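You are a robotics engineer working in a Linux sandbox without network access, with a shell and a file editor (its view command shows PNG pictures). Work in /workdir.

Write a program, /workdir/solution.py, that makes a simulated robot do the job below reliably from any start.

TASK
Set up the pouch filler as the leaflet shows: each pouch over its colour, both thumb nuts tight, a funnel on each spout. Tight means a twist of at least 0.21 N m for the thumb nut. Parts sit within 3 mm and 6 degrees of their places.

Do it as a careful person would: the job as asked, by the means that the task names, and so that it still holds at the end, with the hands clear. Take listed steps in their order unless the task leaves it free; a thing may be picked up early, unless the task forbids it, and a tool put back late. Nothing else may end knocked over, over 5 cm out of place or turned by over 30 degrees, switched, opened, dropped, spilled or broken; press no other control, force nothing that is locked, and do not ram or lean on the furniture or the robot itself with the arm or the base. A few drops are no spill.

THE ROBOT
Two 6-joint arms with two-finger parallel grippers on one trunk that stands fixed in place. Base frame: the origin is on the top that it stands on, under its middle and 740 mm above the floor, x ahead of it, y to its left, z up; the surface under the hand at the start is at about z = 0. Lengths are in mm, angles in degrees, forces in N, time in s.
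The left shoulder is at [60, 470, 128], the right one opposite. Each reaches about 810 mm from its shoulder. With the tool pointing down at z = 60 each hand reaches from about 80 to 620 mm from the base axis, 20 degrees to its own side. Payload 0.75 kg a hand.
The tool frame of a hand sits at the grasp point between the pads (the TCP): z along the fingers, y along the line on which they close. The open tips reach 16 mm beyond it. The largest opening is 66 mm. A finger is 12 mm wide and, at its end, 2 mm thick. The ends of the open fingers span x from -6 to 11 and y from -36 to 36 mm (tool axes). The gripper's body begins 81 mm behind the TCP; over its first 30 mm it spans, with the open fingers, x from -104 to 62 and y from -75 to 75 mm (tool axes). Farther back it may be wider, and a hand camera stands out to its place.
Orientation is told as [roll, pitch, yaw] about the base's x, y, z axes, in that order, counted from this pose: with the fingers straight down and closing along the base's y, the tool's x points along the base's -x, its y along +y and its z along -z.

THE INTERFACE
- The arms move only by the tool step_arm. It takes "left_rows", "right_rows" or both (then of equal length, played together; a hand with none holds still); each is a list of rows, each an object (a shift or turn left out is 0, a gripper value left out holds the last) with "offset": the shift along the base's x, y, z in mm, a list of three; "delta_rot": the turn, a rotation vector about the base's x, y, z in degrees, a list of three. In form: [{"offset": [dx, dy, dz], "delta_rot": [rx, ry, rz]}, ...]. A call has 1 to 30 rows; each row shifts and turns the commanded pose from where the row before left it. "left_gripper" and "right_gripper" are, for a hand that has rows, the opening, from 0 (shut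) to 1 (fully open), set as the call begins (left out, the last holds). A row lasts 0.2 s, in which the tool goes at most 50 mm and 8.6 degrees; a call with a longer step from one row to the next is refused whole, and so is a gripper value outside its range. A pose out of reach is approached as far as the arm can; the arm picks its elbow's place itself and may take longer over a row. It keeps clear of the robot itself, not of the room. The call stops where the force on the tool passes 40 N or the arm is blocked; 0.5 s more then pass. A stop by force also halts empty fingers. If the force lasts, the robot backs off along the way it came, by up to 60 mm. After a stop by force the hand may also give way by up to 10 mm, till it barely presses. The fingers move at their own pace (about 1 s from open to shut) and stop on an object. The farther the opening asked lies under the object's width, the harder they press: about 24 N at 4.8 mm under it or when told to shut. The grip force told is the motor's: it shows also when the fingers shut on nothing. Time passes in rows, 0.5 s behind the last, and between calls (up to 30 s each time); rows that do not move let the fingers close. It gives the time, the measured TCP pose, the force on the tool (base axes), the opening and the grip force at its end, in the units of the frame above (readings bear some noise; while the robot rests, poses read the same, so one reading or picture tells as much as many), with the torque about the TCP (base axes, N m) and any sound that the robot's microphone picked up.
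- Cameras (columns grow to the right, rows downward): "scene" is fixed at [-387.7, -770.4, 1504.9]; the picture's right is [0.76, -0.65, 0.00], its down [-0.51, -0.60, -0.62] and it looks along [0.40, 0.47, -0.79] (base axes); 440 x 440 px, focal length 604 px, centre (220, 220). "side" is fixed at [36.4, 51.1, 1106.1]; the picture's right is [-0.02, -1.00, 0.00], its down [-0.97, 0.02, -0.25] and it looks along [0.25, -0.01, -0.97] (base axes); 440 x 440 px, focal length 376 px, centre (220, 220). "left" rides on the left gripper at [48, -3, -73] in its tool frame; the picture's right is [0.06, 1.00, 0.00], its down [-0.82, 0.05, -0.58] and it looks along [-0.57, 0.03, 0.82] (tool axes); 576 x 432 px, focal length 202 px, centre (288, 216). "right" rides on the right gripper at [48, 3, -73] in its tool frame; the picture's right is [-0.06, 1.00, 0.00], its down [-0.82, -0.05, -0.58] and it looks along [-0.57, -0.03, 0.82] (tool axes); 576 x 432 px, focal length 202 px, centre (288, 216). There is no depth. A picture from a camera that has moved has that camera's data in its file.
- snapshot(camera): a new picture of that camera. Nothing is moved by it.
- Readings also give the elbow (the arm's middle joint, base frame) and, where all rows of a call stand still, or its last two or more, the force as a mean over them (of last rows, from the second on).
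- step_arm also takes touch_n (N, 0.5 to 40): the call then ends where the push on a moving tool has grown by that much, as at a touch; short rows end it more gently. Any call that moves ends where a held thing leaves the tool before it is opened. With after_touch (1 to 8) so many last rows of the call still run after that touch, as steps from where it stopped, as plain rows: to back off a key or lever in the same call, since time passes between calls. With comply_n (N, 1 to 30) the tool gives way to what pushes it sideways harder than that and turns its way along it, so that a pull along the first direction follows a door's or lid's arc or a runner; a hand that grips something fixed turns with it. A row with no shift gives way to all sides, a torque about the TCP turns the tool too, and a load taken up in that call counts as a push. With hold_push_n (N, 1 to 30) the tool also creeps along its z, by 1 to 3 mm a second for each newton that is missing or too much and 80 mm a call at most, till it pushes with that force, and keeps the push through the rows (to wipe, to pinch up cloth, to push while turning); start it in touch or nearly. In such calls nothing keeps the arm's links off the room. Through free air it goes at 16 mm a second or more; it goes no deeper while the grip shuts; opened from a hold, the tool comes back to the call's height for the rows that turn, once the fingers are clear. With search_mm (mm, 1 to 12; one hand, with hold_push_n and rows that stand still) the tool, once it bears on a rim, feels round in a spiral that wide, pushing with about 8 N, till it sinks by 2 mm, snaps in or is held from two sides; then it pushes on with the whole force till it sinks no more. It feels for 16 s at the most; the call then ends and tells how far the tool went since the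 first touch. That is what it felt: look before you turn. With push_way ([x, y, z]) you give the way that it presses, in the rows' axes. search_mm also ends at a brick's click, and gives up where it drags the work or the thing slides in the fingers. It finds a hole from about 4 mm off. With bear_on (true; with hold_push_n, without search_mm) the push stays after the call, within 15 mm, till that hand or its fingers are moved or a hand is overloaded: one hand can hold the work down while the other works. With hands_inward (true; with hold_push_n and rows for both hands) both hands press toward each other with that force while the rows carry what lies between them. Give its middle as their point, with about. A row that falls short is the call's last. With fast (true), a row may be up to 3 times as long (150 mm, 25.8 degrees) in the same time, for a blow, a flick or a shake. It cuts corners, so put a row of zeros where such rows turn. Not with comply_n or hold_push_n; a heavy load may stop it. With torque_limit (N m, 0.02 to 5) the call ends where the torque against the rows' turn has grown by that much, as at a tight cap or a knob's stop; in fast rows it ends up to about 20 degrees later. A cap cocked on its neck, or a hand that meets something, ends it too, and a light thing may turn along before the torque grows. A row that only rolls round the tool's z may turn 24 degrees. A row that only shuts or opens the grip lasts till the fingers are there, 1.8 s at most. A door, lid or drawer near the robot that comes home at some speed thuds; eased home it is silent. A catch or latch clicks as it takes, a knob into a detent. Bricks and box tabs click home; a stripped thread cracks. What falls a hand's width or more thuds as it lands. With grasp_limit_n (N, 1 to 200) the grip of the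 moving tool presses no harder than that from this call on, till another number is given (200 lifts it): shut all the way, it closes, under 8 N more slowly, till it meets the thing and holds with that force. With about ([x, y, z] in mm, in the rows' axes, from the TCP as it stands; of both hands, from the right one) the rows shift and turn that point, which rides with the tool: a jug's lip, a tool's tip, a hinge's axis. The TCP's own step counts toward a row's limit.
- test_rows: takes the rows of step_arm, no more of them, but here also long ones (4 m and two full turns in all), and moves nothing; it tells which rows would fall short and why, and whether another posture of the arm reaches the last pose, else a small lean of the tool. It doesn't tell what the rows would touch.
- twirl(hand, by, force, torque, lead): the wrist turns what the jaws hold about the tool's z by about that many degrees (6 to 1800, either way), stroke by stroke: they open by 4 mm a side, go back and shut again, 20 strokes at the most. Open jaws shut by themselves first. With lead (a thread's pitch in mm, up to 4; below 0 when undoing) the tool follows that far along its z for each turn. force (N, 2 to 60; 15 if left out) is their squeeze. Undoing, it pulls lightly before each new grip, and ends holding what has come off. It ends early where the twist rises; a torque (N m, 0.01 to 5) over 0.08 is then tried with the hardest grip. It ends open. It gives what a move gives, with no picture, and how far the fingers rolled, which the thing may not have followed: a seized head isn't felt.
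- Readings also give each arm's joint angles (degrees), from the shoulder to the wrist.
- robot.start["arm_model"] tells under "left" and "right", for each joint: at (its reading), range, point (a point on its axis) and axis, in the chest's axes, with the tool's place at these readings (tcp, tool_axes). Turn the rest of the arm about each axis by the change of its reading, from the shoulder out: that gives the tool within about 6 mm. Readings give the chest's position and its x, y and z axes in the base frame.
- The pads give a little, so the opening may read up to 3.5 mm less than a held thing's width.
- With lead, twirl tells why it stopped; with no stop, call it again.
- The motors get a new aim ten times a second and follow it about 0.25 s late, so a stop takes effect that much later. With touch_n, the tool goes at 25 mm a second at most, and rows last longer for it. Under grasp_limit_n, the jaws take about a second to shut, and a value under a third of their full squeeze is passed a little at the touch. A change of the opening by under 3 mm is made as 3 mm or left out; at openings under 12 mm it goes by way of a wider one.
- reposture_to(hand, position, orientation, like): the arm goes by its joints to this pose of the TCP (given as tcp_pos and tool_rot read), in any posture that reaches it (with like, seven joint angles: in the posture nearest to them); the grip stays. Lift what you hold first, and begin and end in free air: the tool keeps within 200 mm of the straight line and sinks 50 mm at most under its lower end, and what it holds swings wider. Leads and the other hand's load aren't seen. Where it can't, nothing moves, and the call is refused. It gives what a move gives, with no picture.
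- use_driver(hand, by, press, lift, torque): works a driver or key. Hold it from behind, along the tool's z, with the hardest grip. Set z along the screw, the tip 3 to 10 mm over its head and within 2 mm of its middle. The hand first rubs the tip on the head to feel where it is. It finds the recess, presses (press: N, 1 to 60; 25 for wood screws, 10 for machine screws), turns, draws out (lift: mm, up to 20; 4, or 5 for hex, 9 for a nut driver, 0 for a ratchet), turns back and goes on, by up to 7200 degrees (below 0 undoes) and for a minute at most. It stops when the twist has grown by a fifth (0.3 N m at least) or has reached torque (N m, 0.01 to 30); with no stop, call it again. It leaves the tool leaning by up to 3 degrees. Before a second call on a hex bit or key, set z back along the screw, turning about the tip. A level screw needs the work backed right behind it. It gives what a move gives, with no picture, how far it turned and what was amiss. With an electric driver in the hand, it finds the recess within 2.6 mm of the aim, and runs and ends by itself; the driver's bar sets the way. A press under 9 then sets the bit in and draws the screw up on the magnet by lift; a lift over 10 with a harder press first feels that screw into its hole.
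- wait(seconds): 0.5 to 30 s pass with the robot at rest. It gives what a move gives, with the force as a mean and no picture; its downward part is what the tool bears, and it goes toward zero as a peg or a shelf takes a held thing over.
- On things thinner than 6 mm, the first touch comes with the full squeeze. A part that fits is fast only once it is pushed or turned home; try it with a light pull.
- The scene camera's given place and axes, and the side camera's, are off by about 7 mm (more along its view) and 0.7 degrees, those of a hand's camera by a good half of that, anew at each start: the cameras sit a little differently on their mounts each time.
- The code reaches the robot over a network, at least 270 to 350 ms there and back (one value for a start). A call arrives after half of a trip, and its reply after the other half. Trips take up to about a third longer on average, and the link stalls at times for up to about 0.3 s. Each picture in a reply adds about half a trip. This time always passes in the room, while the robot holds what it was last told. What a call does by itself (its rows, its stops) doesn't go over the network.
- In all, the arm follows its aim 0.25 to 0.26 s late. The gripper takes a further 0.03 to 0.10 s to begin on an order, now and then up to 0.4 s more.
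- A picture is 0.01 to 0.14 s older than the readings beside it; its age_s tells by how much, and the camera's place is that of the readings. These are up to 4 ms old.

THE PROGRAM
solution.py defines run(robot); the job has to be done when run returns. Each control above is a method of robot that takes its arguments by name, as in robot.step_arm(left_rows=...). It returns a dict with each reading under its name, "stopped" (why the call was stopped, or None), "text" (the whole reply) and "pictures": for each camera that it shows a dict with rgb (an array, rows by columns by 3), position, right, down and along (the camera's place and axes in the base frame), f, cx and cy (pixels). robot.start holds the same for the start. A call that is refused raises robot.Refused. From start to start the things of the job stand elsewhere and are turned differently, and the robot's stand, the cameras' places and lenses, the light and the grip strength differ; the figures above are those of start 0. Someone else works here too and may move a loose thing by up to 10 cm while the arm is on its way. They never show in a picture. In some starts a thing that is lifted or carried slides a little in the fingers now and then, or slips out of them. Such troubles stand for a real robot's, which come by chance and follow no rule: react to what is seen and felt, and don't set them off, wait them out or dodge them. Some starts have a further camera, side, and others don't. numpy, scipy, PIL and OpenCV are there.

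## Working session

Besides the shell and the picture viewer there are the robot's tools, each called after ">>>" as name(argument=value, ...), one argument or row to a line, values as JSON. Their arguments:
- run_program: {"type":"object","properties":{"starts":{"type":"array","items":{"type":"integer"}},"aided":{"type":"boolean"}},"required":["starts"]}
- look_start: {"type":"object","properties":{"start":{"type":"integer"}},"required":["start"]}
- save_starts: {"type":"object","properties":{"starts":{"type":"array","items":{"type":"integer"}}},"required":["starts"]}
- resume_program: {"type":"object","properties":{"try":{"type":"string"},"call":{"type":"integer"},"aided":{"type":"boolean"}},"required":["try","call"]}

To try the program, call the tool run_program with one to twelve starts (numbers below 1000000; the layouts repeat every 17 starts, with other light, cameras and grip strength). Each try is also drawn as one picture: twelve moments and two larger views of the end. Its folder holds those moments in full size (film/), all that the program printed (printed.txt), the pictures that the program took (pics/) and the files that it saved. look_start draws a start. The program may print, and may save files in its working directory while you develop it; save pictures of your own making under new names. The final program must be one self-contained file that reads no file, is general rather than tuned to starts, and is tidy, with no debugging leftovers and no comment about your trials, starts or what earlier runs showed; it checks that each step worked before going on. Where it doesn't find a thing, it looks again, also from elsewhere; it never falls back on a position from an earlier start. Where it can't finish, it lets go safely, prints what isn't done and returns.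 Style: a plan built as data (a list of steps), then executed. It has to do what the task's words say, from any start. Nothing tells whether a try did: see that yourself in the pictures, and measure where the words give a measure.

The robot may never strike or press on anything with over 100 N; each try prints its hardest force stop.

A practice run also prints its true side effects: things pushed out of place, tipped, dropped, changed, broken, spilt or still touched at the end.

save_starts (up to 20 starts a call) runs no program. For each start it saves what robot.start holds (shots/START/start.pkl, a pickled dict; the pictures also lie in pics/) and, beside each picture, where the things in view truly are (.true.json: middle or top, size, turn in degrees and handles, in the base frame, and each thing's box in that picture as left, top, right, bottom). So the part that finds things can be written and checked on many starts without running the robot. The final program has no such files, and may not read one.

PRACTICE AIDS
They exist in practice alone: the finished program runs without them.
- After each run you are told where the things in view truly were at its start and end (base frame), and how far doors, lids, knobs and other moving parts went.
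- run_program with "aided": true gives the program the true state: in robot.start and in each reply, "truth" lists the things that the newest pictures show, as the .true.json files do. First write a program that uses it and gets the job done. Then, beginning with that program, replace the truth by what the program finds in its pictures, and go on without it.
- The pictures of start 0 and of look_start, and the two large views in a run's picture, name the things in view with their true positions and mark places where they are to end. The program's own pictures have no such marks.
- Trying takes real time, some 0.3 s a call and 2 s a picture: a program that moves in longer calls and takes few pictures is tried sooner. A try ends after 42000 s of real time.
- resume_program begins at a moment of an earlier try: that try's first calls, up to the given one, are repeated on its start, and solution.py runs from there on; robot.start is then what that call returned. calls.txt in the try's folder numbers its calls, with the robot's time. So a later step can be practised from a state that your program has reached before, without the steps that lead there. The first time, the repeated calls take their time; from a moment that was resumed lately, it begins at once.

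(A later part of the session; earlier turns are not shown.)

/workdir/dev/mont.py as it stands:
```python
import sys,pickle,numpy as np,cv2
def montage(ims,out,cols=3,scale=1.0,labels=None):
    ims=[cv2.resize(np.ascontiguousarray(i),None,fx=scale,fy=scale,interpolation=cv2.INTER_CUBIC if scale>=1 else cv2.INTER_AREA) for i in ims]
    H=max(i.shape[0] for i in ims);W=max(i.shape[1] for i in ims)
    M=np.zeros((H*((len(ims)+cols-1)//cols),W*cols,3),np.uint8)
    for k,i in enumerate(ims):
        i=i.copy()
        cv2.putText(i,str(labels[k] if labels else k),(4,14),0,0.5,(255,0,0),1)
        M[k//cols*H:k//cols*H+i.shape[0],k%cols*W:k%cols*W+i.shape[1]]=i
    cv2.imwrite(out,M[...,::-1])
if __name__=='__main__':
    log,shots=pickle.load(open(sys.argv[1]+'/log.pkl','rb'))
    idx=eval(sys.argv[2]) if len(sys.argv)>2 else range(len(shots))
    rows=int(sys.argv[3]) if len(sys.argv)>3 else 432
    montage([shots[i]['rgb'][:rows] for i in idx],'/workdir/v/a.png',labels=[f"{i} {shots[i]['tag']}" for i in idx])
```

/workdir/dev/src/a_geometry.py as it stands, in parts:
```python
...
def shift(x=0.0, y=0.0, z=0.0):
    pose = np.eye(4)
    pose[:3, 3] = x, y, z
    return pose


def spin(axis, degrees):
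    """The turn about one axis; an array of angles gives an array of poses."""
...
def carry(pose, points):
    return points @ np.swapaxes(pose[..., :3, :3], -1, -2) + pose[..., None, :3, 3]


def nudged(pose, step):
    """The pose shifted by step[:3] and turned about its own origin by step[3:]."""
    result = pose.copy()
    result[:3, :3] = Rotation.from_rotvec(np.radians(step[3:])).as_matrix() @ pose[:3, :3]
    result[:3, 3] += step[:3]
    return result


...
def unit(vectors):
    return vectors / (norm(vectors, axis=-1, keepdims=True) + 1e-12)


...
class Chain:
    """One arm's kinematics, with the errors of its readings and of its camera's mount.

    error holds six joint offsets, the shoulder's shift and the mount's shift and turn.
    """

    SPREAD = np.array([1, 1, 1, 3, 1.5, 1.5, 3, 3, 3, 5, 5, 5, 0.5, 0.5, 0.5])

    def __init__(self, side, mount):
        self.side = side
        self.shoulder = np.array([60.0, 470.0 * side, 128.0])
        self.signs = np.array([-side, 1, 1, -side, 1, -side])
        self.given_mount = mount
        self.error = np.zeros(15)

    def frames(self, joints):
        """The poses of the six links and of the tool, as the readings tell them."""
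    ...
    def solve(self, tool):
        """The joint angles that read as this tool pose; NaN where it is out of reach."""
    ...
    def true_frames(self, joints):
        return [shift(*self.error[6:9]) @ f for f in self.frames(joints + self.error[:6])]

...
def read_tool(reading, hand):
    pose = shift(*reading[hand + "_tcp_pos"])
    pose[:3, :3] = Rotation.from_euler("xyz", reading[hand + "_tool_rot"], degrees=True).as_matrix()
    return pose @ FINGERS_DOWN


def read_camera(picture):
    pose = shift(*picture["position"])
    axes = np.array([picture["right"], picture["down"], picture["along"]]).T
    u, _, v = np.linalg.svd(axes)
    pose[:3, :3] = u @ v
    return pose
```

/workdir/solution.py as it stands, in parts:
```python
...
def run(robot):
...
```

View /workdir/v/a.png

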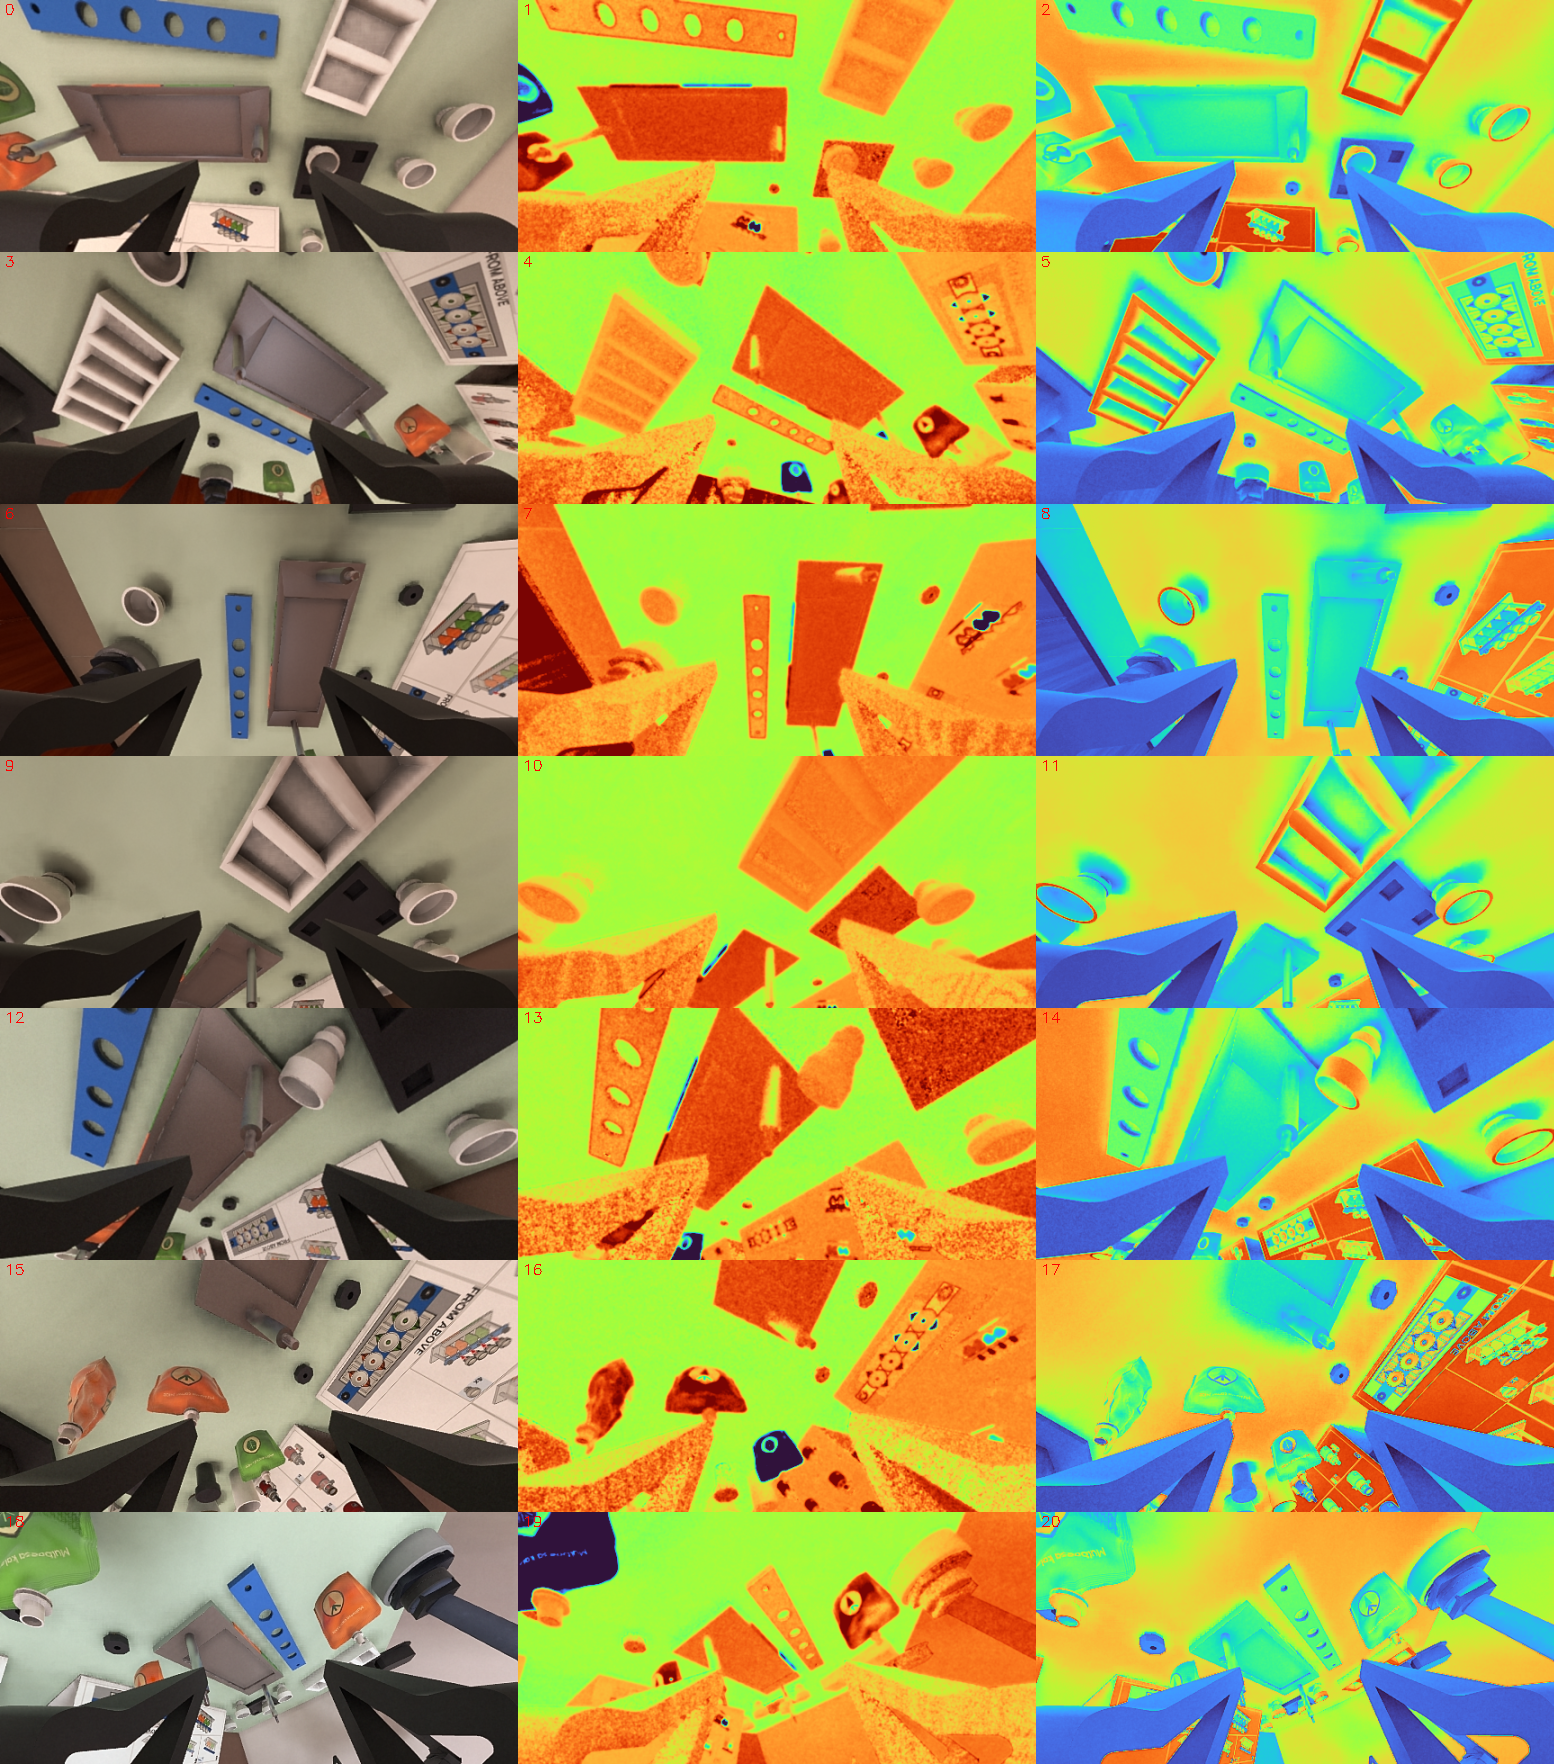

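```bash
cd /workdir/dev; cat > src/b_shapes.py <<'E'


# --------------------------------------------------------------------------- shapes

def block(length, width, low, high, x=0.0, y=0.0):
    return np.array(list(itertools.product(
        (x - length / 2, x + length / 2), (y - width / 2, y + width / 2), (low, high))))


def circle(radius, z, x=0.0, y=0.0, sides=24):
    angle = np.arange(sides) * 2 * np.pi / sides
    return np.c_[x + radius * np.cos(angle), y + radius * np.sin(angle), np.full(sides, z)]


def lathe(*profile, **where):
    """The corners of a round piece whose profile is given as (radius, z) pairs."""
    return np.concatenate([circle(radius, z, **where) for radius, z in profile])


def bore(radius, height, x, sides):
    """Edge samples of both rims of a round hole through a plate."""
    out = circle(1, 0, sides=sides)
    up = np.tile(UP, (sides, 1))
    return [np.stack([circle(radius, z, x, sides=sides), np.cross(up, out) * 2 * np.pi * radius / sides,
                      -out, up * sign], 1) for z, sign in ((0, -1), (height, 1))]


def edge_samples(hull, spacing=5.0):
    """Points on a convex piece's edges, each with its stretch of edge and both face normals."""
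    samples = []
    normals = hull.equations[:, :3]
    for face, corners in enumerate(hull.simplices):
        for corner, other in enumerate(hull.neighbors[face]):
            if other > face and normals[face] @ normals[other] < 0.99999:
                start, end = hull.points[np.delete(corners, corner)]
                count = int(norm(end - start) / spacing) + 1
                step = (end - start) / count
                samples += [(start + step * (k + 0.5), step, normals[face], normals[other])
                            for k in range(count)]
    return np.array(samples)


class Shape:
    """A union of convex pieces, each of one colour, standing on z = 0.

    Only those edges of the pieces that `trusted` picks are looked for in pictures.
    """

    def __init__(self, *pieces, holes=(), trusted=None, rests=(np.eye(4),), period=180):
        self.colour, self.rests, self.period = pieces[0][0], rests, period
        hulls = [ConvexHull(corners) for _, corners in pieces]
        planes = [np.unique(hull.equations.round(5), axis=0) for hull in hulls]
        self.planes = np.concatenate(planes)
        self.firsts = np.cumsum([0] + [len(p) for p in planes[:-1]])
        self.piece_colours = np.array([colour for colour, _ in pieces])
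        self.pieces = [corners for _, corners in pieces]
        self.corners = np.concatenate(self.pieces)
        self.middle = (self.corners.min(0) + self.corners.max(0)) / 2
        self.radius = norm(self.corners - self.middle, axis=1).max()
        samples = [edge_samples(hull) for hull in hulls]
        if trusted:
            samples = [s[trusted(*s[:, 0].T)] for s in samples]
        self.samples = np.concatenate(samples + list(holes))
        counts = [len(s) for s in samples] + [len(h) for h in holes]
        self.colours = np.repeat(list(self.piece_colours) + [self.colour] * len(holes), counts)
        self.in_hole = np.repeat([False] * len(samples) + [True] * len(holes), counts)

    def distance(self, points):
        """How far the points are outside the shape, at least."""
        heights = points @ self.planes[:, :3].T + self.planes[:, 3]
        return np.maximum.reduceat(heights, self.firsts, axis=-1).min(-1)

    def hides(self, eye, points, margin, colours=None):
        """Which points lie behind the shape, or before a piece of it that has their colour."""
        start = self.planes[:, :3] @ eye + self.planes[:, 3] - margin
        rate = (points - eye) @ self.planes[:, :3].T + 1e-9
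        enter = np.maximum.reduceat(np.where(rate < 0, -start / rate, 0), self.firsts, axis=1)
        leave = np.minimum.reduceat(np.where(rate > 0, -start / rate, 99), self.firsts, axis=1)
        counts = enter < 1
        if colours is not None:
            counts |= colours[:, None] == self.piece_colours
        return ((np.maximum(enter, 0) < leave) & counts).any(1)


def lying(turn, corners):
    """The pose in which a shape, turned like this, rests on the table."""
    return shift(z=-carry(turn, corners)[:, 2].min()) @ turn


POST_X, POST_SHOULDER, POST_TOP = 150.0, 118.0, 141.0
SLOTS_X = 57.1 * np.array([-1.5, -0.5, 0.5, 1.5])
BRIDGE_THICK, RACK_HIGH, POUCH_HIGH, NUT_HIGH, FUNNEL_HIGH = 8.3, 40.0, 119.0, 19.0, 56.0

STAND = Shape(
    ("steel", block(334.6, 130, 0, 12)),
    *[("post", lathe((radius, low), (radius, high), x=x, sides=12)) for x in (-POST_X, POST_X)
      for radius, low, high in ((8, 12, POST_SHOULDER), (4, POST_SHOULDER, POST_TOP))],
    trusted=lambda x, y, z: (abs(z - 12) < 0.01) & ((abs(x) > 165) | (abs(y) > 60)))
RACK = Shape(("white", block(236, 103, 0, RACK_HIGH)), trusted=lambda x, y, z: z > 25)
BRIDGE = Shape(
    ("blue", block(336, 44, 0, BRIDGE_THICK)),
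    holes=sum([bore(12.9, BRIDGE_THICK, x, 16) for x in SLOTS_X]
              + [bore(5.5, BRIDGE_THICK, x, 8) for x in (-POST_X, POST_X)], []))
NUT = Shape(("dark", lathe((15.2, 5), (15.2, NUT_HIGH), sides=8)),
            ("dark", lathe((9, 0), (9, 5), sides=8)), period=45)
FUNNEL_PIECES = [lathe((26, 56), (26, 41), (14, 20)), lathe((15, 10), (15, 17)),
                 lathe((11, 0), (11, 20))]
FUNNEL = Shape(*[("white", piece) for piece in FUNNEL_PIECES], period=0,
               rests=(np.eye(4), lying(spin(Y, 72), np.concatenate(FUNNEL_PIECES))))
HOLDER = Shape(("dark", block(135, 135, 0, 14)), trusted=lambda x, y, z: z > 13, period=90)
LEAFLET = Shape(("white", np.array([(x, y, z) for x in (-210, 210)
                                    for y, z in ((-96, 0), (96, 0), (96, 265))])), period=360)


def pouch_shape(colour):
    rings = [(0, 41, 15), (25, 43, 17), (60, 44, 12), (102, 43, 1.5)]
    angle = np.linspace(0, 2 * np.pi, 16, endpoint=False)
    body = np.concatenate([np.c_[a * np.cos(angle), b * np.sin(angle)**3 * 0 + b * np.sin(angle) * abs(np.sin(angle)), np.full(16, z)]
                           for z, a, b in rings])
    return Shape((colour, body), ("white", lathe((7.5, 103), (7.5, 106), sides=16)),
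                 ("white", lathe((5.5, 106), (5.5, POUCH_HIGH), sides=16)),
                 rests=(np.eye(4), lying(spin(X, 97), body)))


POUCHES = {colour: pouch_shape(colour) for colour in ("kale", "carrot")}

FINGER_EDGES = np.array([[8.4, 0, 14], [-1, 0, 13], [17, 8.6, -37], [-22, 7.5, -57]])


def finger_shape(sign):
    tip_front, tip_back, front, back = FINGER_EDGES
    blade = np.array([tip_front, tip_back, front, back, tip_back + (0, 2, 0), (17, 30, -57), (-22, 30, -57)])
    carriage = block(50, 40, -70, -44, y=29)
    return Shape(("dark", blade * (1, sign, 1)), ("dark", carriage * (1, sign, 1)),
                 trusted=lambda x, y, z: (z > -30) & (abs(y) < 8))


FINGERS = {sign: finger_shape(sign) for sign in (-1, 1)}


class Thing:
    """A shape with a pose: in the base frame, or in the tool frame of the arm that bears it."""

    def __init__(self, name, shape, pose, bearer=None):
        self.name, self.shape, self.pose, self.bearer = name, shape, pose, bearer
        self.error = np.zeros(6)

    @property
    def middle(self):
        return carry(self.pose, self.shape.middle[None])[0]
E
cat > src/c_vision.py <<'E'


# ------------------------------------------------------------------------- pictures

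def soft(values):
    return 1 / (1 + np.exp(-np.clip(values, -20, 20)))


def log_colours(rgb):
    """Brightness, and hue along magenta-green and along red-blue."""
    image = cv2.GaussianBlur(rgb.astype(np.float32), (0, 0), 0.7)
    red, green, blue = np.moveaxis(np.log(image + 8), -1, 0)
    return image.mean(2), red + blue - 2 * green, red - blue


def table_tone(pictures):
    """The table's brightness and hues to one camera: the commonest bright, greenish colour."""
    pixels = np.concatenate([np.stack(log_colours(p["rgb"]), -1)[:170:3, ::3].reshape(-1, 3)
                             for p in pictures])
    pixels = pixels[(pixels[:, 0] > 60) & (abs(pixels[:, 2]) < 0.6)]
    near = pixels[:, 1] < np.percentile(pixels[:, 1], 50)
    for _ in range(4):
        tone = np.median(pixels[near], 0)
        near = (abs(pixels[:, 1] - tone[1]) < 0.05) & (abs(pixels[:, 2] - tone[2]) < 0.15)
    return tone


def sample(image, pixels):
    maps = pixels.astype(np.float32)
    return cv2.remap(image, maps[..., 0], maps[..., 1], cv2.INTER_LINEAR,
                     borderMode=cv2.BORDER_REPLICATE)


class View:
    """A hand camera's picture, sorted into colours, and where the camera was."""

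    SPREAD = np.array([0.4, 0.4, 0.4, 0.08, 0.08, 0.08])

    def __init__(self, arm, picture, opening):
        self.arm, self.spread, self.error = arm, self.SPREAD, np.zeros(6)
        self.joints = arm.solve(read_camera(picture) @ inv(arm.given_mount))
        self.focal, self.centre = picture["f"], np.array([picture["cx"], picture["cy"]]) - 0.5
        self.size = np.array(picture["rgb"].shape[1::-1])
        self.fingers = [Thing("finger", FINGERS[sign], shift(y=sign * opening / 2), arm)
                        for sign in FINGERS]
        grey, magenta, red = log_colours(picture["rgb"])
        magenta, red = magenta - arm.tone[1], red - arm.tone[2]
        table = soft((0.09 - abs(magenta)) / 0.02) * soft((0.25 - abs(red)) / 0.04)
        lit = (table > 0.8) & (grey > 40)
        light = grey / (np.percentile(grey[lit], 60) if lit.sum() > 3000 else arm.tone[0])
        dark = soft((0.34 - light) / 0.025)
        plain = soft((0.3 - abs(red)) / 0.04) * (1 - dark)
        pale = soft((magenta - 0.09) / 0.02) * plain
        steel = soft((magenta - 0.34) / 0.025)
        colours = {"table": table * (1 - dark), "white": pale * (1 - steel), "post": pale,
                   "steel": soft((magenta - 0.27) / 0.03) * plain * soft((0.95 - light) / 0.05),
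                   "dark": dark * soft((0.5 - abs(red)) / 0.06) * soft((magenta + 0.3) / 0.06),
                   "blue": soft((-red - 0.6) / 0.08), "kale": soft((-magenta - 0.3) / 0.06),
                   "carrot": soft((red - 0.7) / 0.08) * soft((magenta + 0.1) / 0.06) * (1 - dark)}
        self.colours = {name: (255 * share).astype(np.uint8) for name, share in colours.items()}
        self.image = np.dstack([picture["rgb"], np.clip(magenta, -0.5, 0.5) * grey]).astype(np.float32)
        self.locate()

    def locate(self):
        self.frames = self.arm.true_frames(self.joints)
        self.tool = nudged(self.frames[-1], self.error)
        self.camera = self.tool @ self.arm.mount

    def pose_of(self, thing):
        return self.tool @ thing.pose if thing.bearer else thing.pose

    def project(self, points):
        local = (points - self.camera[:3, 3]) @ self.camera[:3, :3]
        depth = local[..., 2]
        return local[..., :2] / np.maximum(depth, 1)[..., None] * self.focal + self.centre, depth

    def share(self, colour, pixels):
        return sample(self.colours[colour], pixels) / 255

    def outline(self, thing, others):
        """The thing's edge samples that stand out in this picture, and their outward normals."""
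        pose, eye, shape = self.pose_of(thing), self.camera[:3, 3], thing.shape
        points, stretch, *faces = np.moveaxis(shape.samples @ pose[:3, :3].T, 1, 0)
        points = points + pose[:3, 3]
        facing = [((eye - points) * face).sum(1) > 0 for face in faces]
        pixels, depth = self.project(points)
        shown = (facing[0] != facing[1]) | (shape is STAND)
        shown &= (depth > 15) & (pixels > 4).all(1) & (pixels < self.size - (5, 25)).all(1)
        index = np.flatnonzero(shown)
        for other in [thing] + [t for t in self.fingers + others if t is not thing]:
            if len(index) and other.bearer in (None, self.arm):
                back = inv(self.pose_of(other))
                local_eye, local = carry(back, eye[None])[0], carry(back, points[index])
                miss = norm(np.cross(unit(local - local_eye), other.shape.middle - local_eye), axis=1)
                if other is thing:
                    hidden = shape.hides(local_eye, local, -0.05, shape.colours[index])
                    index = index[~hidden | shape.in_hole[index] | (shape is STAND)]
                elif miss.min() < other.shape.radius + 2:
                    index = index[~other.shape.hides(local_eye, local, 1.5, shape.colours[index])]
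        points, pixels = points[index], pixels[index]
        along = (self.project(points + stretch[index] / 100)[0] - pixels) * 100
        normals = unit(along[:, ::-1] * (-1, 1))
        outward = faces[0][index] + faces[1][index]
        if shape is STAND:
            outward[:, 2] = 0
        normals *= np.sign(((self.project(points + outward / 100)[0] - pixels) * normals).sum(1))[:, None]
        return points, pixels, normals, np.minimum(norm(along, axis=1) / 5, 1), shape.colours[index]

    def match(self, thing, others, reach):
        """Looks for the thing's outline within reach pixels of where it is expected."""
        points, pixels, normals, weights, colours = self.outline(thing, others)
        if not len(points):
            return None
        steps = np.arange(-np.ceil(reach) - 2.5, np.ceil(reach) + 2.6, 0.5)
        lines = pixels[:, None] + steps[:, None] * normals[:, None]
        own = np.zeros(lines.shape[:2])
        for colour in set(colours):
            own[colours == colour] = self.share(colour, lines[colours == colour])
        values = sample(self.image, lines)
        slope = np.pad(norm(values[:, 2:] - values[:, :-2], axis=2), ((0, 0), (1, 1)))
        border = np.pad(np.maximum(own[:, :-10], own[:, 2:-8]) * (1 - own[:, 10:]), ((0, 0), (5, 5)))
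        best = np.argmax(slope * border * np.exp(-0.5 * (steps / reach)**2), 1).clip(5, len(steps) - 6)
        rows, around = np.arange(len(best)), np.arange(-3, 4)
        peak = slope[rows[:, None], best[:, None] + around]
        peak = np.maximum(peak - peak.max(1, keepdims=True) / 2, 1e-9)
        offsets = steps[best] + (peak @ around) / peak.sum(1) / 2
        found = (border[rows, best] > 0.4) & (slope[rows, best] > 5)
        return Match(points, pixels + normals * offsets[:, None], normals, weights, found, offsets)


Match = namedtuple("Match", "points pixels normals weights found offsets")


# ---------------------------------------------------------- fitting poses to pictures

def twists(axes, origin):
    """How points move, as (shift at the base origin, turn), under shifts along and turns about axes."""
    turns = np.radians(axes.T)
    return np.block([[axes, np.cross(origin, turns).T], [np.zeros((3, 3)), turns.T]])


def camera_twists(view):
    """The camera's motion under each of its arm's errors."""
    axes = np.radians([f[:3, axis] * sign for f, axis, sign
                       in zip(view.frames, (Z, Y, Y, X, Y, X), view.arm.signs)])
    joints = np.c_[np.cross([f[:3, 3] for f in view.frames[:6]], axes), axes].T
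    return np.c_[joints, np.eye(6, 3), twists(view.tool[:3, :3], view.camera[:3, 3])]


def adjust(views, scene, spreads, reaches, fixed=(), arms=()):
    """Moves things, views and arm errors till the outlines lie on the pictures' edges.

    spreads tells how far each free thing may be off, along and about the base's axes
    (or the tool's, if it is held). The fixed things only serve to locate the cameras.
    """
    spreads = {**spreads, **{view: view.spread for view in views}, **{arm: arm.SPREAD for arm in arms}}
    ends = np.cumsum([len(spread) for spread in spreads.values()])
    where = {owner: np.arange(end - len(spreads[owner]), end) for owner, end in zip(spreads, ends)}
    stiffness = np.concatenate(list(spreads.values())).astype(float)**-2
    guesses = {thing: thing.pose for thing in spreads if isinstance(thing, Thing)}
    for thing in guesses:
        thing.error = np.zeros(6)
    for reach in reaches:
        matches = []
        for view in views:
            for thing in [*guesses, *fixed, *(view.fingers if view.arm in arms else ())]:
                match = view.match(thing, scene, reach) if thing.bearer in (None, view.arm) else None
                if match and match.found.any():
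                    match = Match(*[column[match.found] for column in match])
                    matches.append((view, thing, carry(inv(view.pose_of(thing)), match.points), match))
        for scale in (reach / 2, reach / 4, reach / 6):
            normal = np.diag(stiffness)
            slope = stiffness * np.concatenate([owner.error for owner in spreads])
            for view, thing, local, match in matches:
                pose = view.pose_of(thing)
                points = carry(pose, local)
                pixels, depth = view.project(points)
                misses = ((pixels - match.pixels) * match.normals).sum(1)
                pull = np.c_[match.normals * view.focal, -((pixels - view.centre) * match.normals).sum(1)]
                pull = pull @ view.camera[:3, :3].T / depth[:, None]
                parts = {}
                if thing in where:
                    parts[thing] = twists(view.tool[:3, :3] if thing.bearer else np.eye(3), pose[:3, 3])
                if view.arm in where:
                    parts[view.arm] = -camera_twists(view) * (np.arange(15) >= 9 * bool(thing.bearer))
                if not thing.bearer:
                    parts[view] = -twists(np.eye(3), view.tool[:3, 3])
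                if parts:
                    index = np.concatenate([where[owner] for owner in parts])
                    rows = np.c_[pull, np.cross(points, pull)] @ np.hstack(list(parts.values()))
                    noise = max(scale, 0.4)
                    weighted = rows.T * match.weights / (noise**2 + misses**2)
                    normal[np.ix_(index, index)] += weighted @ rows
                    slope[index] += weighted @ misses
            step = np.linalg.solve(normal, -slope)
            for owner in spreads:
                owner.error = owner.error + step[where[owner]]
            for thing, guess in guesses.items():
                thing.pose = nudged(guess, thing.error)
            for view in views:
                view.locate()


def support(views, scene, thing):
    """The share of the thing's visible outline that the pictures bear out, and that outline's size."""
    matches = [m for m in (view.match(thing, scene, 2.5) for view in views) if m]
    seen = sum(m.weights.sum() for m in matches)
    return sum(m.weights[m.found & (abs(m.offsets) < 1.3)].sum() for m in matches) / (seen + 1), seen
E
cat > mk.sh <<'E'
#!/bin/bash
# mk.sh [extra files] -> ../solution.py ; also sol.py (no extras) for offline use
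cd /workdir/dev; cat src/*.py > sol.py; [ "$1" = "-" ] || cat src/*.py "$@" > ../solution.py
E
cat > off.py <<'E'
import pickle,sys,time,os
os.system('/workdir/dev/mk.sh -')
from sol import *
import sol
from mont import montage
np.set_printoptions(precision=2,suppress=True,linewidth=170)
SIDE={'left':1,'right':-1}
def load(run,tags=('survey',''),start=None):
    log,S=pickle.load(open(f'/workdir/runs/{run}/log.pkl','rb'))
    st=pickle.load(open(f'/workdir/shots/{run.split("start")[1]}/start.pkl','rb'))
    S=[s for s in S if s['cam'] in SIDE]
    arms={h:Chain(SIDE[h],inv(read_tool(st,h))@read_camera(st['pictures'][h])) for h in SIDE}
    for h in arms: arms[h].tone=table_tone([s for s in S if s['cam']==h][:12]); arms[h].name=h
    V=[]
    for i,s in enumerate(S):
        if tags is None or s['tag'] in tags:
            v=View(arms[s['cam']],s,s['read'][s['cam']+'_gripper_width']); v.i=i; v.tag=s['tag']; V.append(v)
    T={}
    for s in S:
        for t in s['truth'] or []: T.setdefault((t['name'],round(t['centre'][0]/12),round(t['centre'][1]/12)),t)
    return arms,V,list(T.values())
def shape_of(n):
    for k,s in (('stand',sol.STAND),('rack',sol.RACK),('bridge',sol.BRIDGE),('nut',sol.NUT),('small funnel',sol.FUNNEL),('holder',sol.HOLDER),('leaflet',sol.LEAFLET),('kale pouch',sol.POUCHES['kale']),('carrot pouch',sol.POUCHES['carrot'])):
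        if k in n: return s
def true_things(T):
    out=[]
    for t in T:
        s=shape_of(t['name'])
        if s: out.append(Thing(t['name'],s,shift(*t['centre'])@spin(Z,t['yaw'])@spin(Y,t['tilt'])@shift(z=-t['size'][2]/2+(.5 if t['size'][2] in(141,119,19) else 0)*-1))); out[-1].t=t
    return out
def draw(v,scene,k=2,box=None,reach=2.5,things=None):
    im=cv2.resize(v.image[...,:3].astype(np.uint8),None,fx=k,fy=k,interpolation=cv2.INTER_CUBIC)
    for t in things or scene+v.fingers:
        if t.bearer not in(None,v.arm): continue
        m=v.match(t,scene,reach)
        if m:
            for p,f,o in zip(v.project(m.points)[0],m.found,m.offsets):
                cv2.circle(im,tuple(np.round(((p+.5)*k-.5)*8).astype(int)),8 if k>1 else 5,(0,255,0) if f and abs(o)<.7 else (255,255,0) if f else (255,0,0),-1,shift=3)
    if box: im=im[box[1]*k:box[3]*k,box[0]*k:box[2]*k]
    return im
REST=np.array([30,30,.05,.02,.02,10])
E
cat > t1.py <<'E'
from off import *
arms,V,T=load(sys.argv[1],None); S=true_things(T); print(arms['left'].tone,[ (t.name[-8:],t.t['centre']) for t in S])
A=list(arms.values()); br=[t for t in S if t.shape is BRIDGE][0]; st=[t for t in S if t.shape is STAND][0]
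t0=time.time()
adjust(V,S,{br:REST*[.1,.1,1,1,1,.1]},(24,16,10,6),fixed=[st],arms=A)
adjust(V,S,{t:REST for t in S if t is not st},(6,4,3,2,2),fixed=[st],arms=A)
print(time.time()-t0)
for a in A: print(a.error)
for t in S: print(t.name,t.error,np.round(support(V,S,t),2))
print(np.sqrt(np.mean([v.error**2 for v in V],0)))
pickle.dump(({h:a.error for h,a in arms.items()},[v.error for v in V],[t.pose for t in S]),open(f'/workdir/runs/{sys.argv[1]}/cal.pkl','wb'))
montage([draw(V[i],S,box=(0,0,576,300)) for i in eval(sys.argv[2])],'../v/a.png',2,.8)
E
python3 t1.py 007_start11 "0,7,12,24,27,31"
```

```text
[149.86  -0.14   0.23] [('ng stand', [378.0, -10.0, 71.0]), ('uch rack', [203.0, 280.0, 20.0]), ('e bridge', [240.0, -12.0, 5.0]), ('le pouch', [128.0, -131.0, 60.0]), ('l funnel', [326.0, 458.0, 28.0]), ('le pouch', [334.0, -260.0, 60.0]), ('l funnel', [630.0, 289.0, 28.0]), ('ot pouch', [114.0, -345.0, 60.0]), ('l funnel', [406.0, 253.0, 33.0]), ('ot pouch', [444.0, -294.0, 60.0]), ('l funnel', [417.0, 430.0, 28.0]), ('humb nut', [495.0, 143.0, 10.0]), ('humb nut', [137.0, 74.0, 10.0]), ('l holder', [448.0, 295.0, 7.0]), ('leaflet', [646.0, -9.0, 133.0])]
5.546448707580566
[ 0.01  0.04 -0.62 -0.65 -0.17  0.8  -3.98 -2.28 -4.19  7.26  1.69 -9.73  0.14  0.07  0.13]
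[-0.28  0.05 -0.23  1.7   2.13 -6.52  6.27 -1.08 -3.31 -2.29 -2.91 -0.7  -0.21 -0.05 -0.05]
filling stand [0. 0. 0. 0. 0. 0.] [   0.54 2108.26]
pouch rack [-2.34 -0.31 -0.04  0.01  0.01  0.21] [  0.98 690.88]
blue bridge [-0.14  0.3   0.13  0.02 -0.04 -0.  ] [   0.86 2995.55]
empty kale pouch [-0.32  0.05 -0.06 -0.   -0.01 -1.05] [  0.42 881.07]
small funnel [-2.73  0.09  0.02  0.   -0.   -0.1 ] [  0.76 256.66]
empty kale pouch [-0.87  0.74 -0.1  -0.   -0.   -2.16] [  0.55 847.6 ]
small funnel [-1.32  1.28  0.    0.   -0.    0.48] [  0.77 224.2 ]
empty carrot pouch [-0.62  0.01 -0.04 -0.01 -0.    0.19] [  0.41 555.64]
small funnel [-1.66  0.73 -0.02  0.    0.   -2.02] [  0.88 265.6 ]
empty carrot pouch [-0.65  0.53 -0.05 -0.   -0.   -0.94] [  0.43 580.61]
small funnel [-2.4   0.46  0.    0.   -0.    2.25] [  0.81 289.55]
thumb nut [-1.32  0.39 -0.05 -0.    0.    0.04] [  0.97 226.44]
thumb nut [-0.93  0.18 -0.07  0.    0.   -1.02] [  0.8  222.52]
funnel holder [-2.76  0.51 -0.11  0.    0.01  0.19] [  0.94 361.76]
leaflet [2.17 0.99 0.19 0.01 0.04 0.07] [   0.6  1672.59]
[0.56 0.62 0.67 0.16 0.13 0.11]
```

View /workdir/v/a.png

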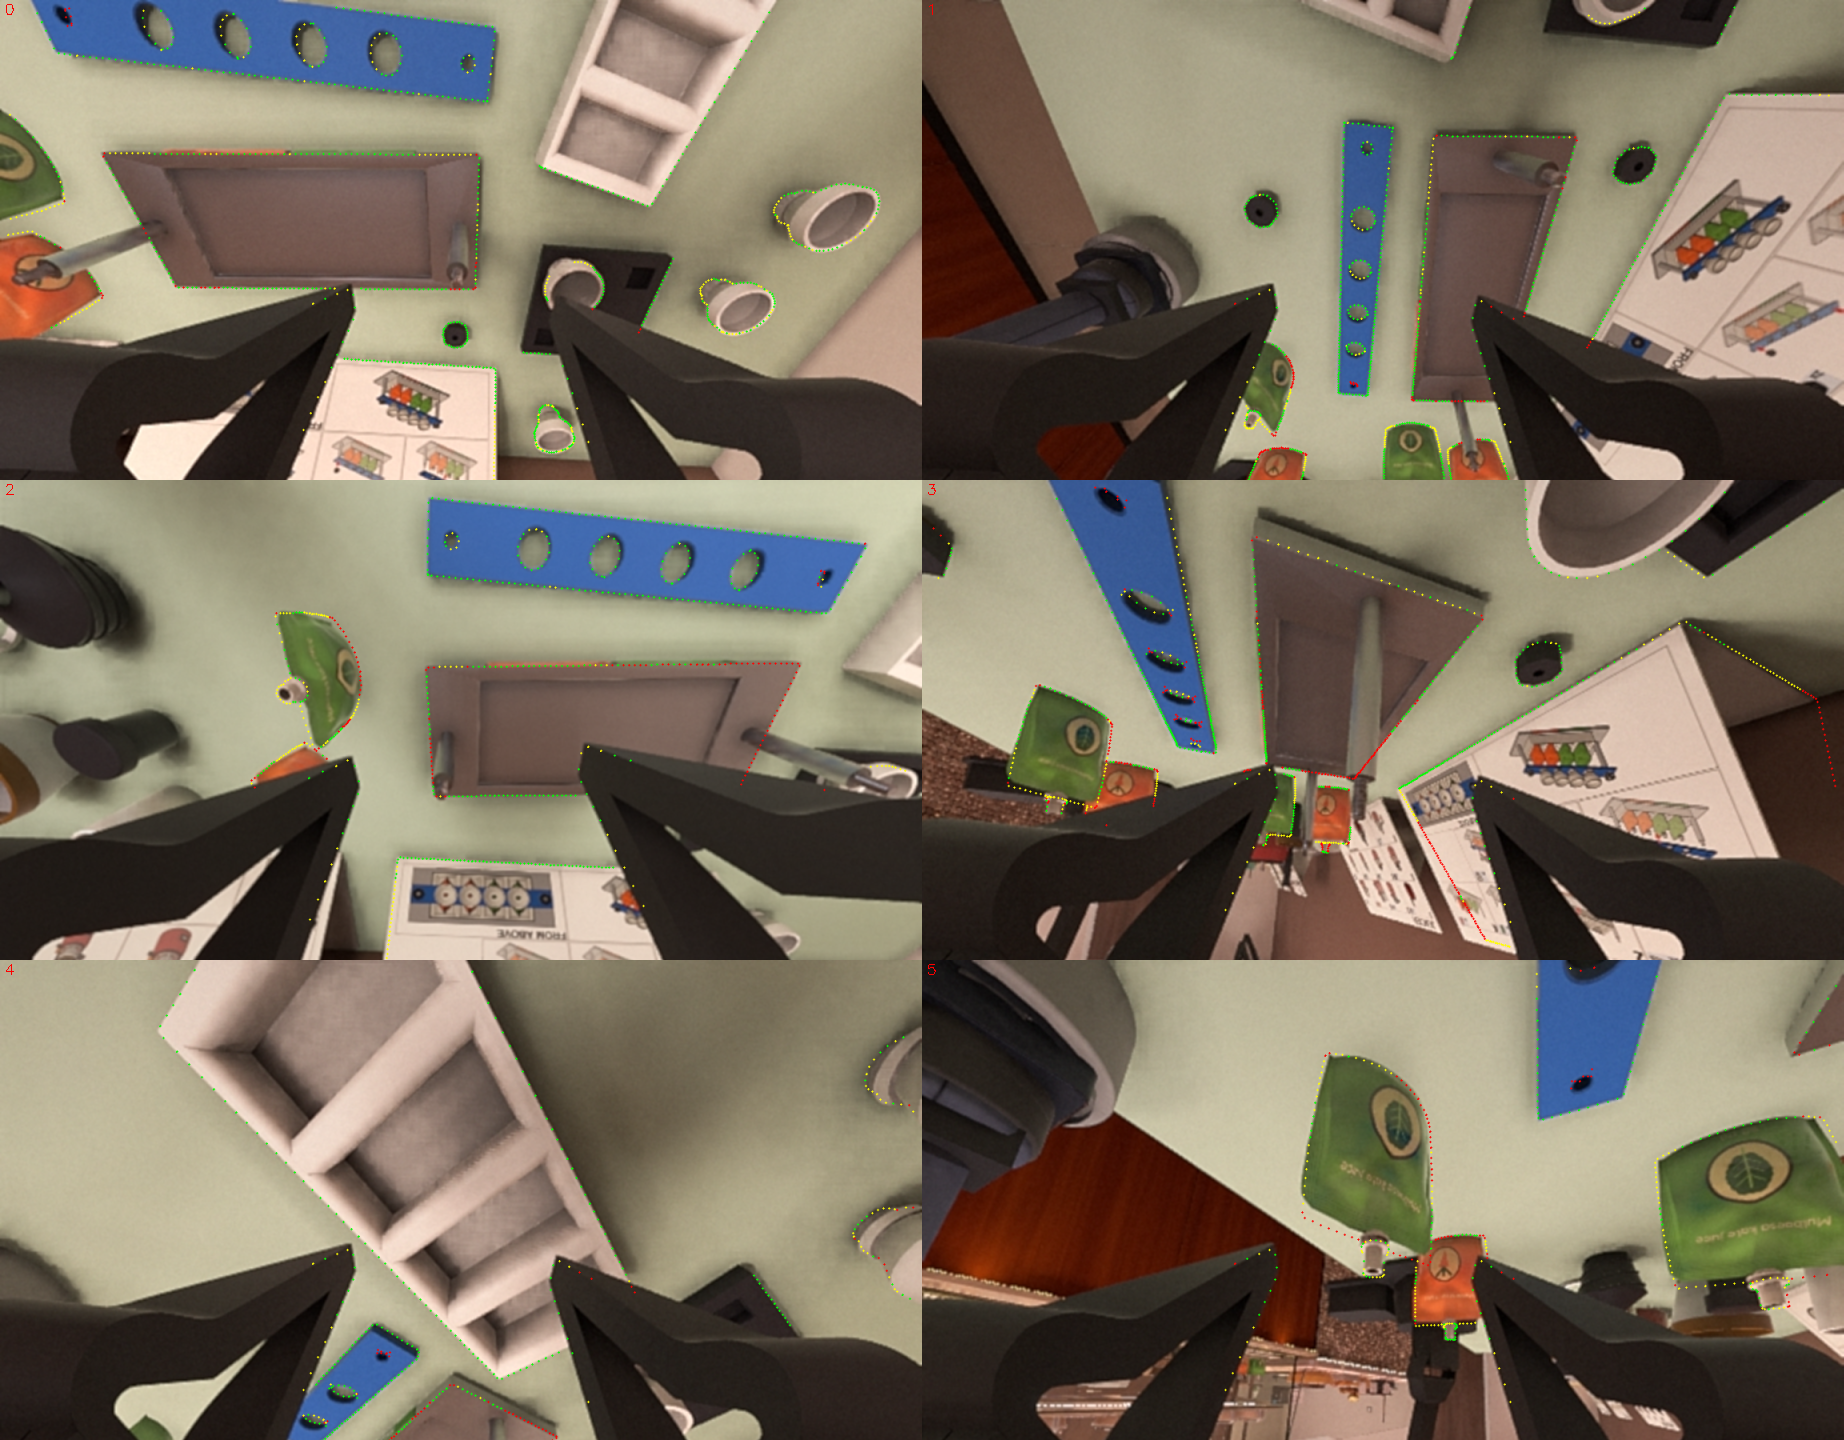

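```bash
cd /workdir/dev; python3 - <<'E'
import re
s=open('src/c_vision.py').read()
s=s.replace("shown = (facing[0] != facing[1]) | (shape is STAND)\n        shown &= (depth > 15) &","shown = (facing[0] != facing[1]) & (depth > 15)\n        shown &=")
s=s.replace("~hidden | shape.in_hole[index] | (shape is STAND)","~hidden | shape.in_hole[index]")
s=s.replace("        if shape is STAND:\n            outward[:, 2] = 0\n","")
open('src/c_vision.py','w').write(s)
s=open('src/a_geometry.py').read()
s=s.replace("[1, 1, 1, 3, 1.5, 1.5, 3,","[1, 1, 1, 3, 2, 3, 3,")
open('src/a_geometry.py','w').write(s)
E
cat > shp.py <<'E'
from off import *
from scipy.optimize import least_squares
RUNS=['007_start11','007_start5','007_start15','004_start4','004_start7','004_start12']
def world(run,recal=False):
    arms,V,T=load(run,None); S=true_things(T); A=list(arms.values())
    V=[v for v in V if not v.tag.startswith('g')] 
    st=[t for t in S if t.shape is sol.STAND][0]; br=[t for t in S if t.shape is sol.BRIDGE][0]
    f=f'/workdir/runs/{run}/cal2.pkl'
    if os.path.exists(f):
        e,ve,ps=pickle.load(open(f,'rb'))
        for h in arms: arms[h].error=e[h]
        for v,x in zip(V,ve): v.error=x; v.locate()
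        for t,p in zip(S,ps): t.pose=p
    else:
        adjust(V,S,{br:REST*[.1,.1,1,1,1,.1]},(24,16,10,6),fixed=[st],arms=A); recal=True
    if recal:
        good=[t for t in S if t.shape is not sol.LEAFLET and t.t['tilt']==0]
        if os.environ.get('NOP'): good=[t for t in good if 'pouch ' not in t.name+' ' or 'rack' in t.name]
        if os.environ.get('NOF'):
            keep=[v.fingers for v in V]
            for v in V:
                v.fingers=[Thing('f',Shape(*[('dark',p) for p in t.shape.pieces],trusted=lambda x,y,z:z>99),t.pose,t.bearer) for t in v.fingers]
        adjust(V,S,{t:REST for t in good},(5,3,2,2),arms=A)
        if os.environ.get('NOF'):
            for v,k in zip(V,keep): v.fingers=k
        for t in S:
            if t not in good: adjust([v for v in V],S,{t:REST*[1,1,40,150,150,1] if t.t['tilt'] else REST},(4,2),fixed=good) if 0 else None
        pickle.dump(({h:a.error for h,a in arms.items()},[v.error for v in V],[t.pose for t in S]),open(f,'wb'))
    return arms,V,S
if __name__=='__main__':
    for r in sys.argv[1:] or RUNS:
        arms,V,S=world(r,True); print(r)
        for a in arms.values(): print(a.error)
        print(np.sqrt(np.mean([v.error**2 for v in V],0)),[(t.name[-6:],round(support(V,S,t)[0],2)) for t in S])
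E
export NOP=1 NOF=1 OMP_NUM_THREADS=1; python3 shp.py 007_start11 007_start5 007_start15 > /tmp/a & sleep 1; python3 shp.py 004_start4 004_start7 004_start12; wait; cat /tmp/a
```

```text
004_start4
[-0.29  0.01 -0.17  0.58  1.91 -1.5   1.1  -1.46 -1.32 -8.84  0.27  7.7  -0.08 -0.04  0.04]
[ 1.21 -0.14  0.03 -3.43  0.7  -1.31 -0.65  1.49 -4.48 -1.88 -2.62 -4.58  0.31  0.06 -0.02]
[0.17 0.19 0.23 0.04 0.04 0.04] [(' stand', np.float64(0.28)), ('h rack', np.float64(0.96)), ('bridge', np.float64(0.92)), (' pouch', np.float64(0.35)), ('funnel', np.float64(0.81)), (' pouch', np.float64(0.31)), ('funnel', np.float64(0.88)), (' pouch', np.float64(0.17)), ('funnel', np.float64(0.94)), (' pouch', np.float64(0.3)), ('funnel', np.float64(0.77)), ('mb nut', np.float64(0.95)), ('mb nut', np.float64(0.96)), ('holder', np.float64(0.93)), ('eaflet', np.float64(0.47))]
004_start7
[ 0.44  0.12  0.16 -3.07  0.52  1.31  0.52 -2.3   0.69  1.52 -4.32  2.53  0.16 -0.01 -0.  ]
[ 1.11  0.28  0.08 -2.25 -1.94  0.02 -0.61  1.99 -1.64 -2.96 -1.48  9.92 -0.23  0.32  0.01]
[0.21 0.25 0.32 0.08 0.06 0.05] [(' stand', np.float64(0.49)), ('h rack', np.float64(0.96)), ('bridge', np.float64(0.91)), (' pouch', np.float64(0.18)), ('funnel', np.float64(0.76)), (' pouch', np.float64(0.17)), ('funnel', np.float64(0.72)), (' pouch', np.float64(0.08)), ('funnel', np.float64(0.64)), (' pouch', np.float64(0.13)), ('funnel', np.float64(0.75)), ('mb nut', np.float64(0.97)), ('mb nut', np.float64(0.92)), ('holder', np.float64(0.95)), ('eaflet', np.float64(0.12))]
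004_start12
[ 0.97  0.33 -0.04 -3.16 -0.78 -1.25 -1.32  0.54  0.59 -5.24 -0.16  3.61 -0.16  0.24  0.04]
[-1.38 -0.44 -0.33  4.75 -0.57 -2.43  1.11 -0.84 -5.47  1.33 -0.66 -5.29  0.07  0.15 -0.06]
[0.23 0.24 0.3  0.04 0.06 0.06] [(' stand', np.float64(0.62)), ('h rack', np.float64(0.97)), ('bridge', np.float64(0.92)), (' pouch', np.float64(0.27)), ('funnel', np.float64(0.83)), (' pouch', np.float64(0.15)), ('funnel', np.float64(0.75)), (' pouch', np.float64(0.18)), ('funnel', np.float64(0.96)), (' pouch', np.float64(0.2)), ('funnel', np.float64(0.84)), ('mb nut', np.float64(0.98)), ('mb nut', np.float64(0.98)), ('holder', np.float64(0.97)), ('eaflet', np.float64(0.16))]
007_start11
[ 0.54  0.01 -0.46 -0.67 -0.36  0.64 -0.88  0.11 -1.07  6.17  2.18 -6.63  0.14  0.23 -0.03]
[-0.99 -0.16 -0.22  1.86  2.08 -6.55  0.87 -0.05 -4.58 -4.16 -2.67  0.51 -0.24  0.21 -0.16]
[0.35 0.34 0.49 0.1  0.06 0.07] [(' stand', np.float64(0.5)), ('h rack', np.float64(0.98)), ('bridge', np.float64(0.86)), (' pouch', np.float64(0.32)), ('funnel', np.float64(0.76)), (' pouch', np.float64(0.35)), ('funnel', np.float64(0.79)), (' pouch', np.float64(0.22)), ('funnel', np.float64(0.91)), (' pouch', np.float64(0.24)), ('funnel', np.float64(0.81)), ('mb nut', np.float64(0.96)), ('mb nut', np.float64(0.81)), ('holder', np.float64(0.95)), ('eaflet', np.float64(0.46))]
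007_start5
[ 0.31 -0.05  0.01 -1.38  0.   -2.54  0.42 -1.7   0.11  0.03 -1.35 -1.12  0.03  0.37  0.08]
[ 1.27  0.04 -0.18 -3.28 -0.75  0.54 -0.61  1.65 -3.32  0.26 -1.35 -0.32  0.11 -0.11  0.03]
[0.17 0.19 0.28 0.04 0.04 0.04] [(' stand', np.float64(0.68)), ('h rack', np.float64(0.97)), ('bridge', np.float64(0.88)), (' pouch', np.float64(0.46)), ('funnel', np.float64(0.85)), (' pouch', np.float64(0.3)), ('funnel', np.float64(0.85)), (' pouch', np.float64(0.39)), ('funnel', np.float64(0.65)), (' pouch', np.float64(0.46)), ('funnel', np.float64(0.91)), ('mb nut', np.float64(0.98)), ('mb nut', np.float64(0.99)), ('holder', np.float64(0.94)), ('eaflet', np.float64(0.2))]
007_start15
[ 0.17 -0.06 -0.06 -1.58  0.18  0.84  0.    0.38 -1.03 -5.38  1.15  4.83 -0.01 -0.18 -0.03]
[ 0.09 -0.39  0.13  1.19 -1.89  0.15 -0.17 -0.64 -4.81 -4.28 -2.09  8.31 -0.25 -0.53  0.02]
[0.2  0.19 0.32 0.06 0.04 0.02] [(' stand', np.float64(0.47)), ('h rack', np.float64(0.99)), ('bridge', np.float64(0.89)), (' pouch', np.float64(0.26)), ('funnel', np.float64(0.76)), (' pouch', np.float64(0.31)), ('funnel', np.float64(0.84)), (' pouch', np.float64(0.17)), ('funnel', np.float64(0.11)), (' pouch', np.float64(0.17)), ('funnel', np.float64(0.81)), ('mb nut', np.float64(0.92)), ('mb nut', np.float64(0.95)), ('holder', np.float64(0.95)), ('eaflet', np.float64(0.13))]
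```

```bash
cd /workdir/dev; cat > t2.py <<'E'
from shp import *
ims=[]
for r in ('004_start4','007_start15','004_start7'):
    arms,V,S=world(r); st=[t for t in S if t.shape is STAND][0]
    sc=[(support([v],S,st),i) for i,v in enumerate(V)]
    bad=sorted((a,i) for (a,n),i in sc if n>40)[:2]
    for a,i in bad:
        v=V[i]; ims+=[draw(v,S,1,(0,0,576,300),things=[st]),np.dstack([v.colours['steel'],v.colours['table'],v.colours['white']])[:300]]
        g,m,rd=log_colours(v.image[...,:3]); px=v.project(carry(st.pose,np.array([[0,0,10.],[100,0,10],[-100,0,10]])))[0][None]
        print(r,a,sample(g,px)/v.arm.tone[0],sample(m,px)-v.arm.tone[1],sample(rd,px)-v.arm.tone[2],v.arm.tone)
montage(ims,'../v/a.png',4,.8)
E
python3 t2.py
```

```text
004_start4 0.012302500409076551 [[0.68 0.65 0.62]] [[0.25 0.26 0.24]] [[0.11 0.11 0.09]] [181.02  -0.16   0.02]
004_start4 0.012483420128701548 [[0.67 0.59 0.66]] [[0.24 0.26 0.25]] [[0.13 0.16 0.11]] [181.02  -0.16   0.02]
007_start15 0.024123286491324357 [[0.85 0.73 0.78]] [[0.21 0.24 0.25]] [[0.04 0.07 0.06]] [137.54  -0.16   0.16]
007_start15 0.31401217863946174 [[0.61 0.69 0.56]] [[0.25 0.02 0.24]] [[ 0.06 -0.01  0.06]] [156.82  -0.16   0.18]
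004_start7 0.016642123508854734 [[0.68 0.6  0.63]] [[0.26 0.27 0.26]] [[0.09 0.12 0.08]] [144.99  -0.17   0.21]
004_start7 0.02871092100764369 [[0.56 0.52 0.58]] [[0.28 0.29 0.27]] [[0.12 0.14 0.09]] [144.99  -0.17   0.21]
```

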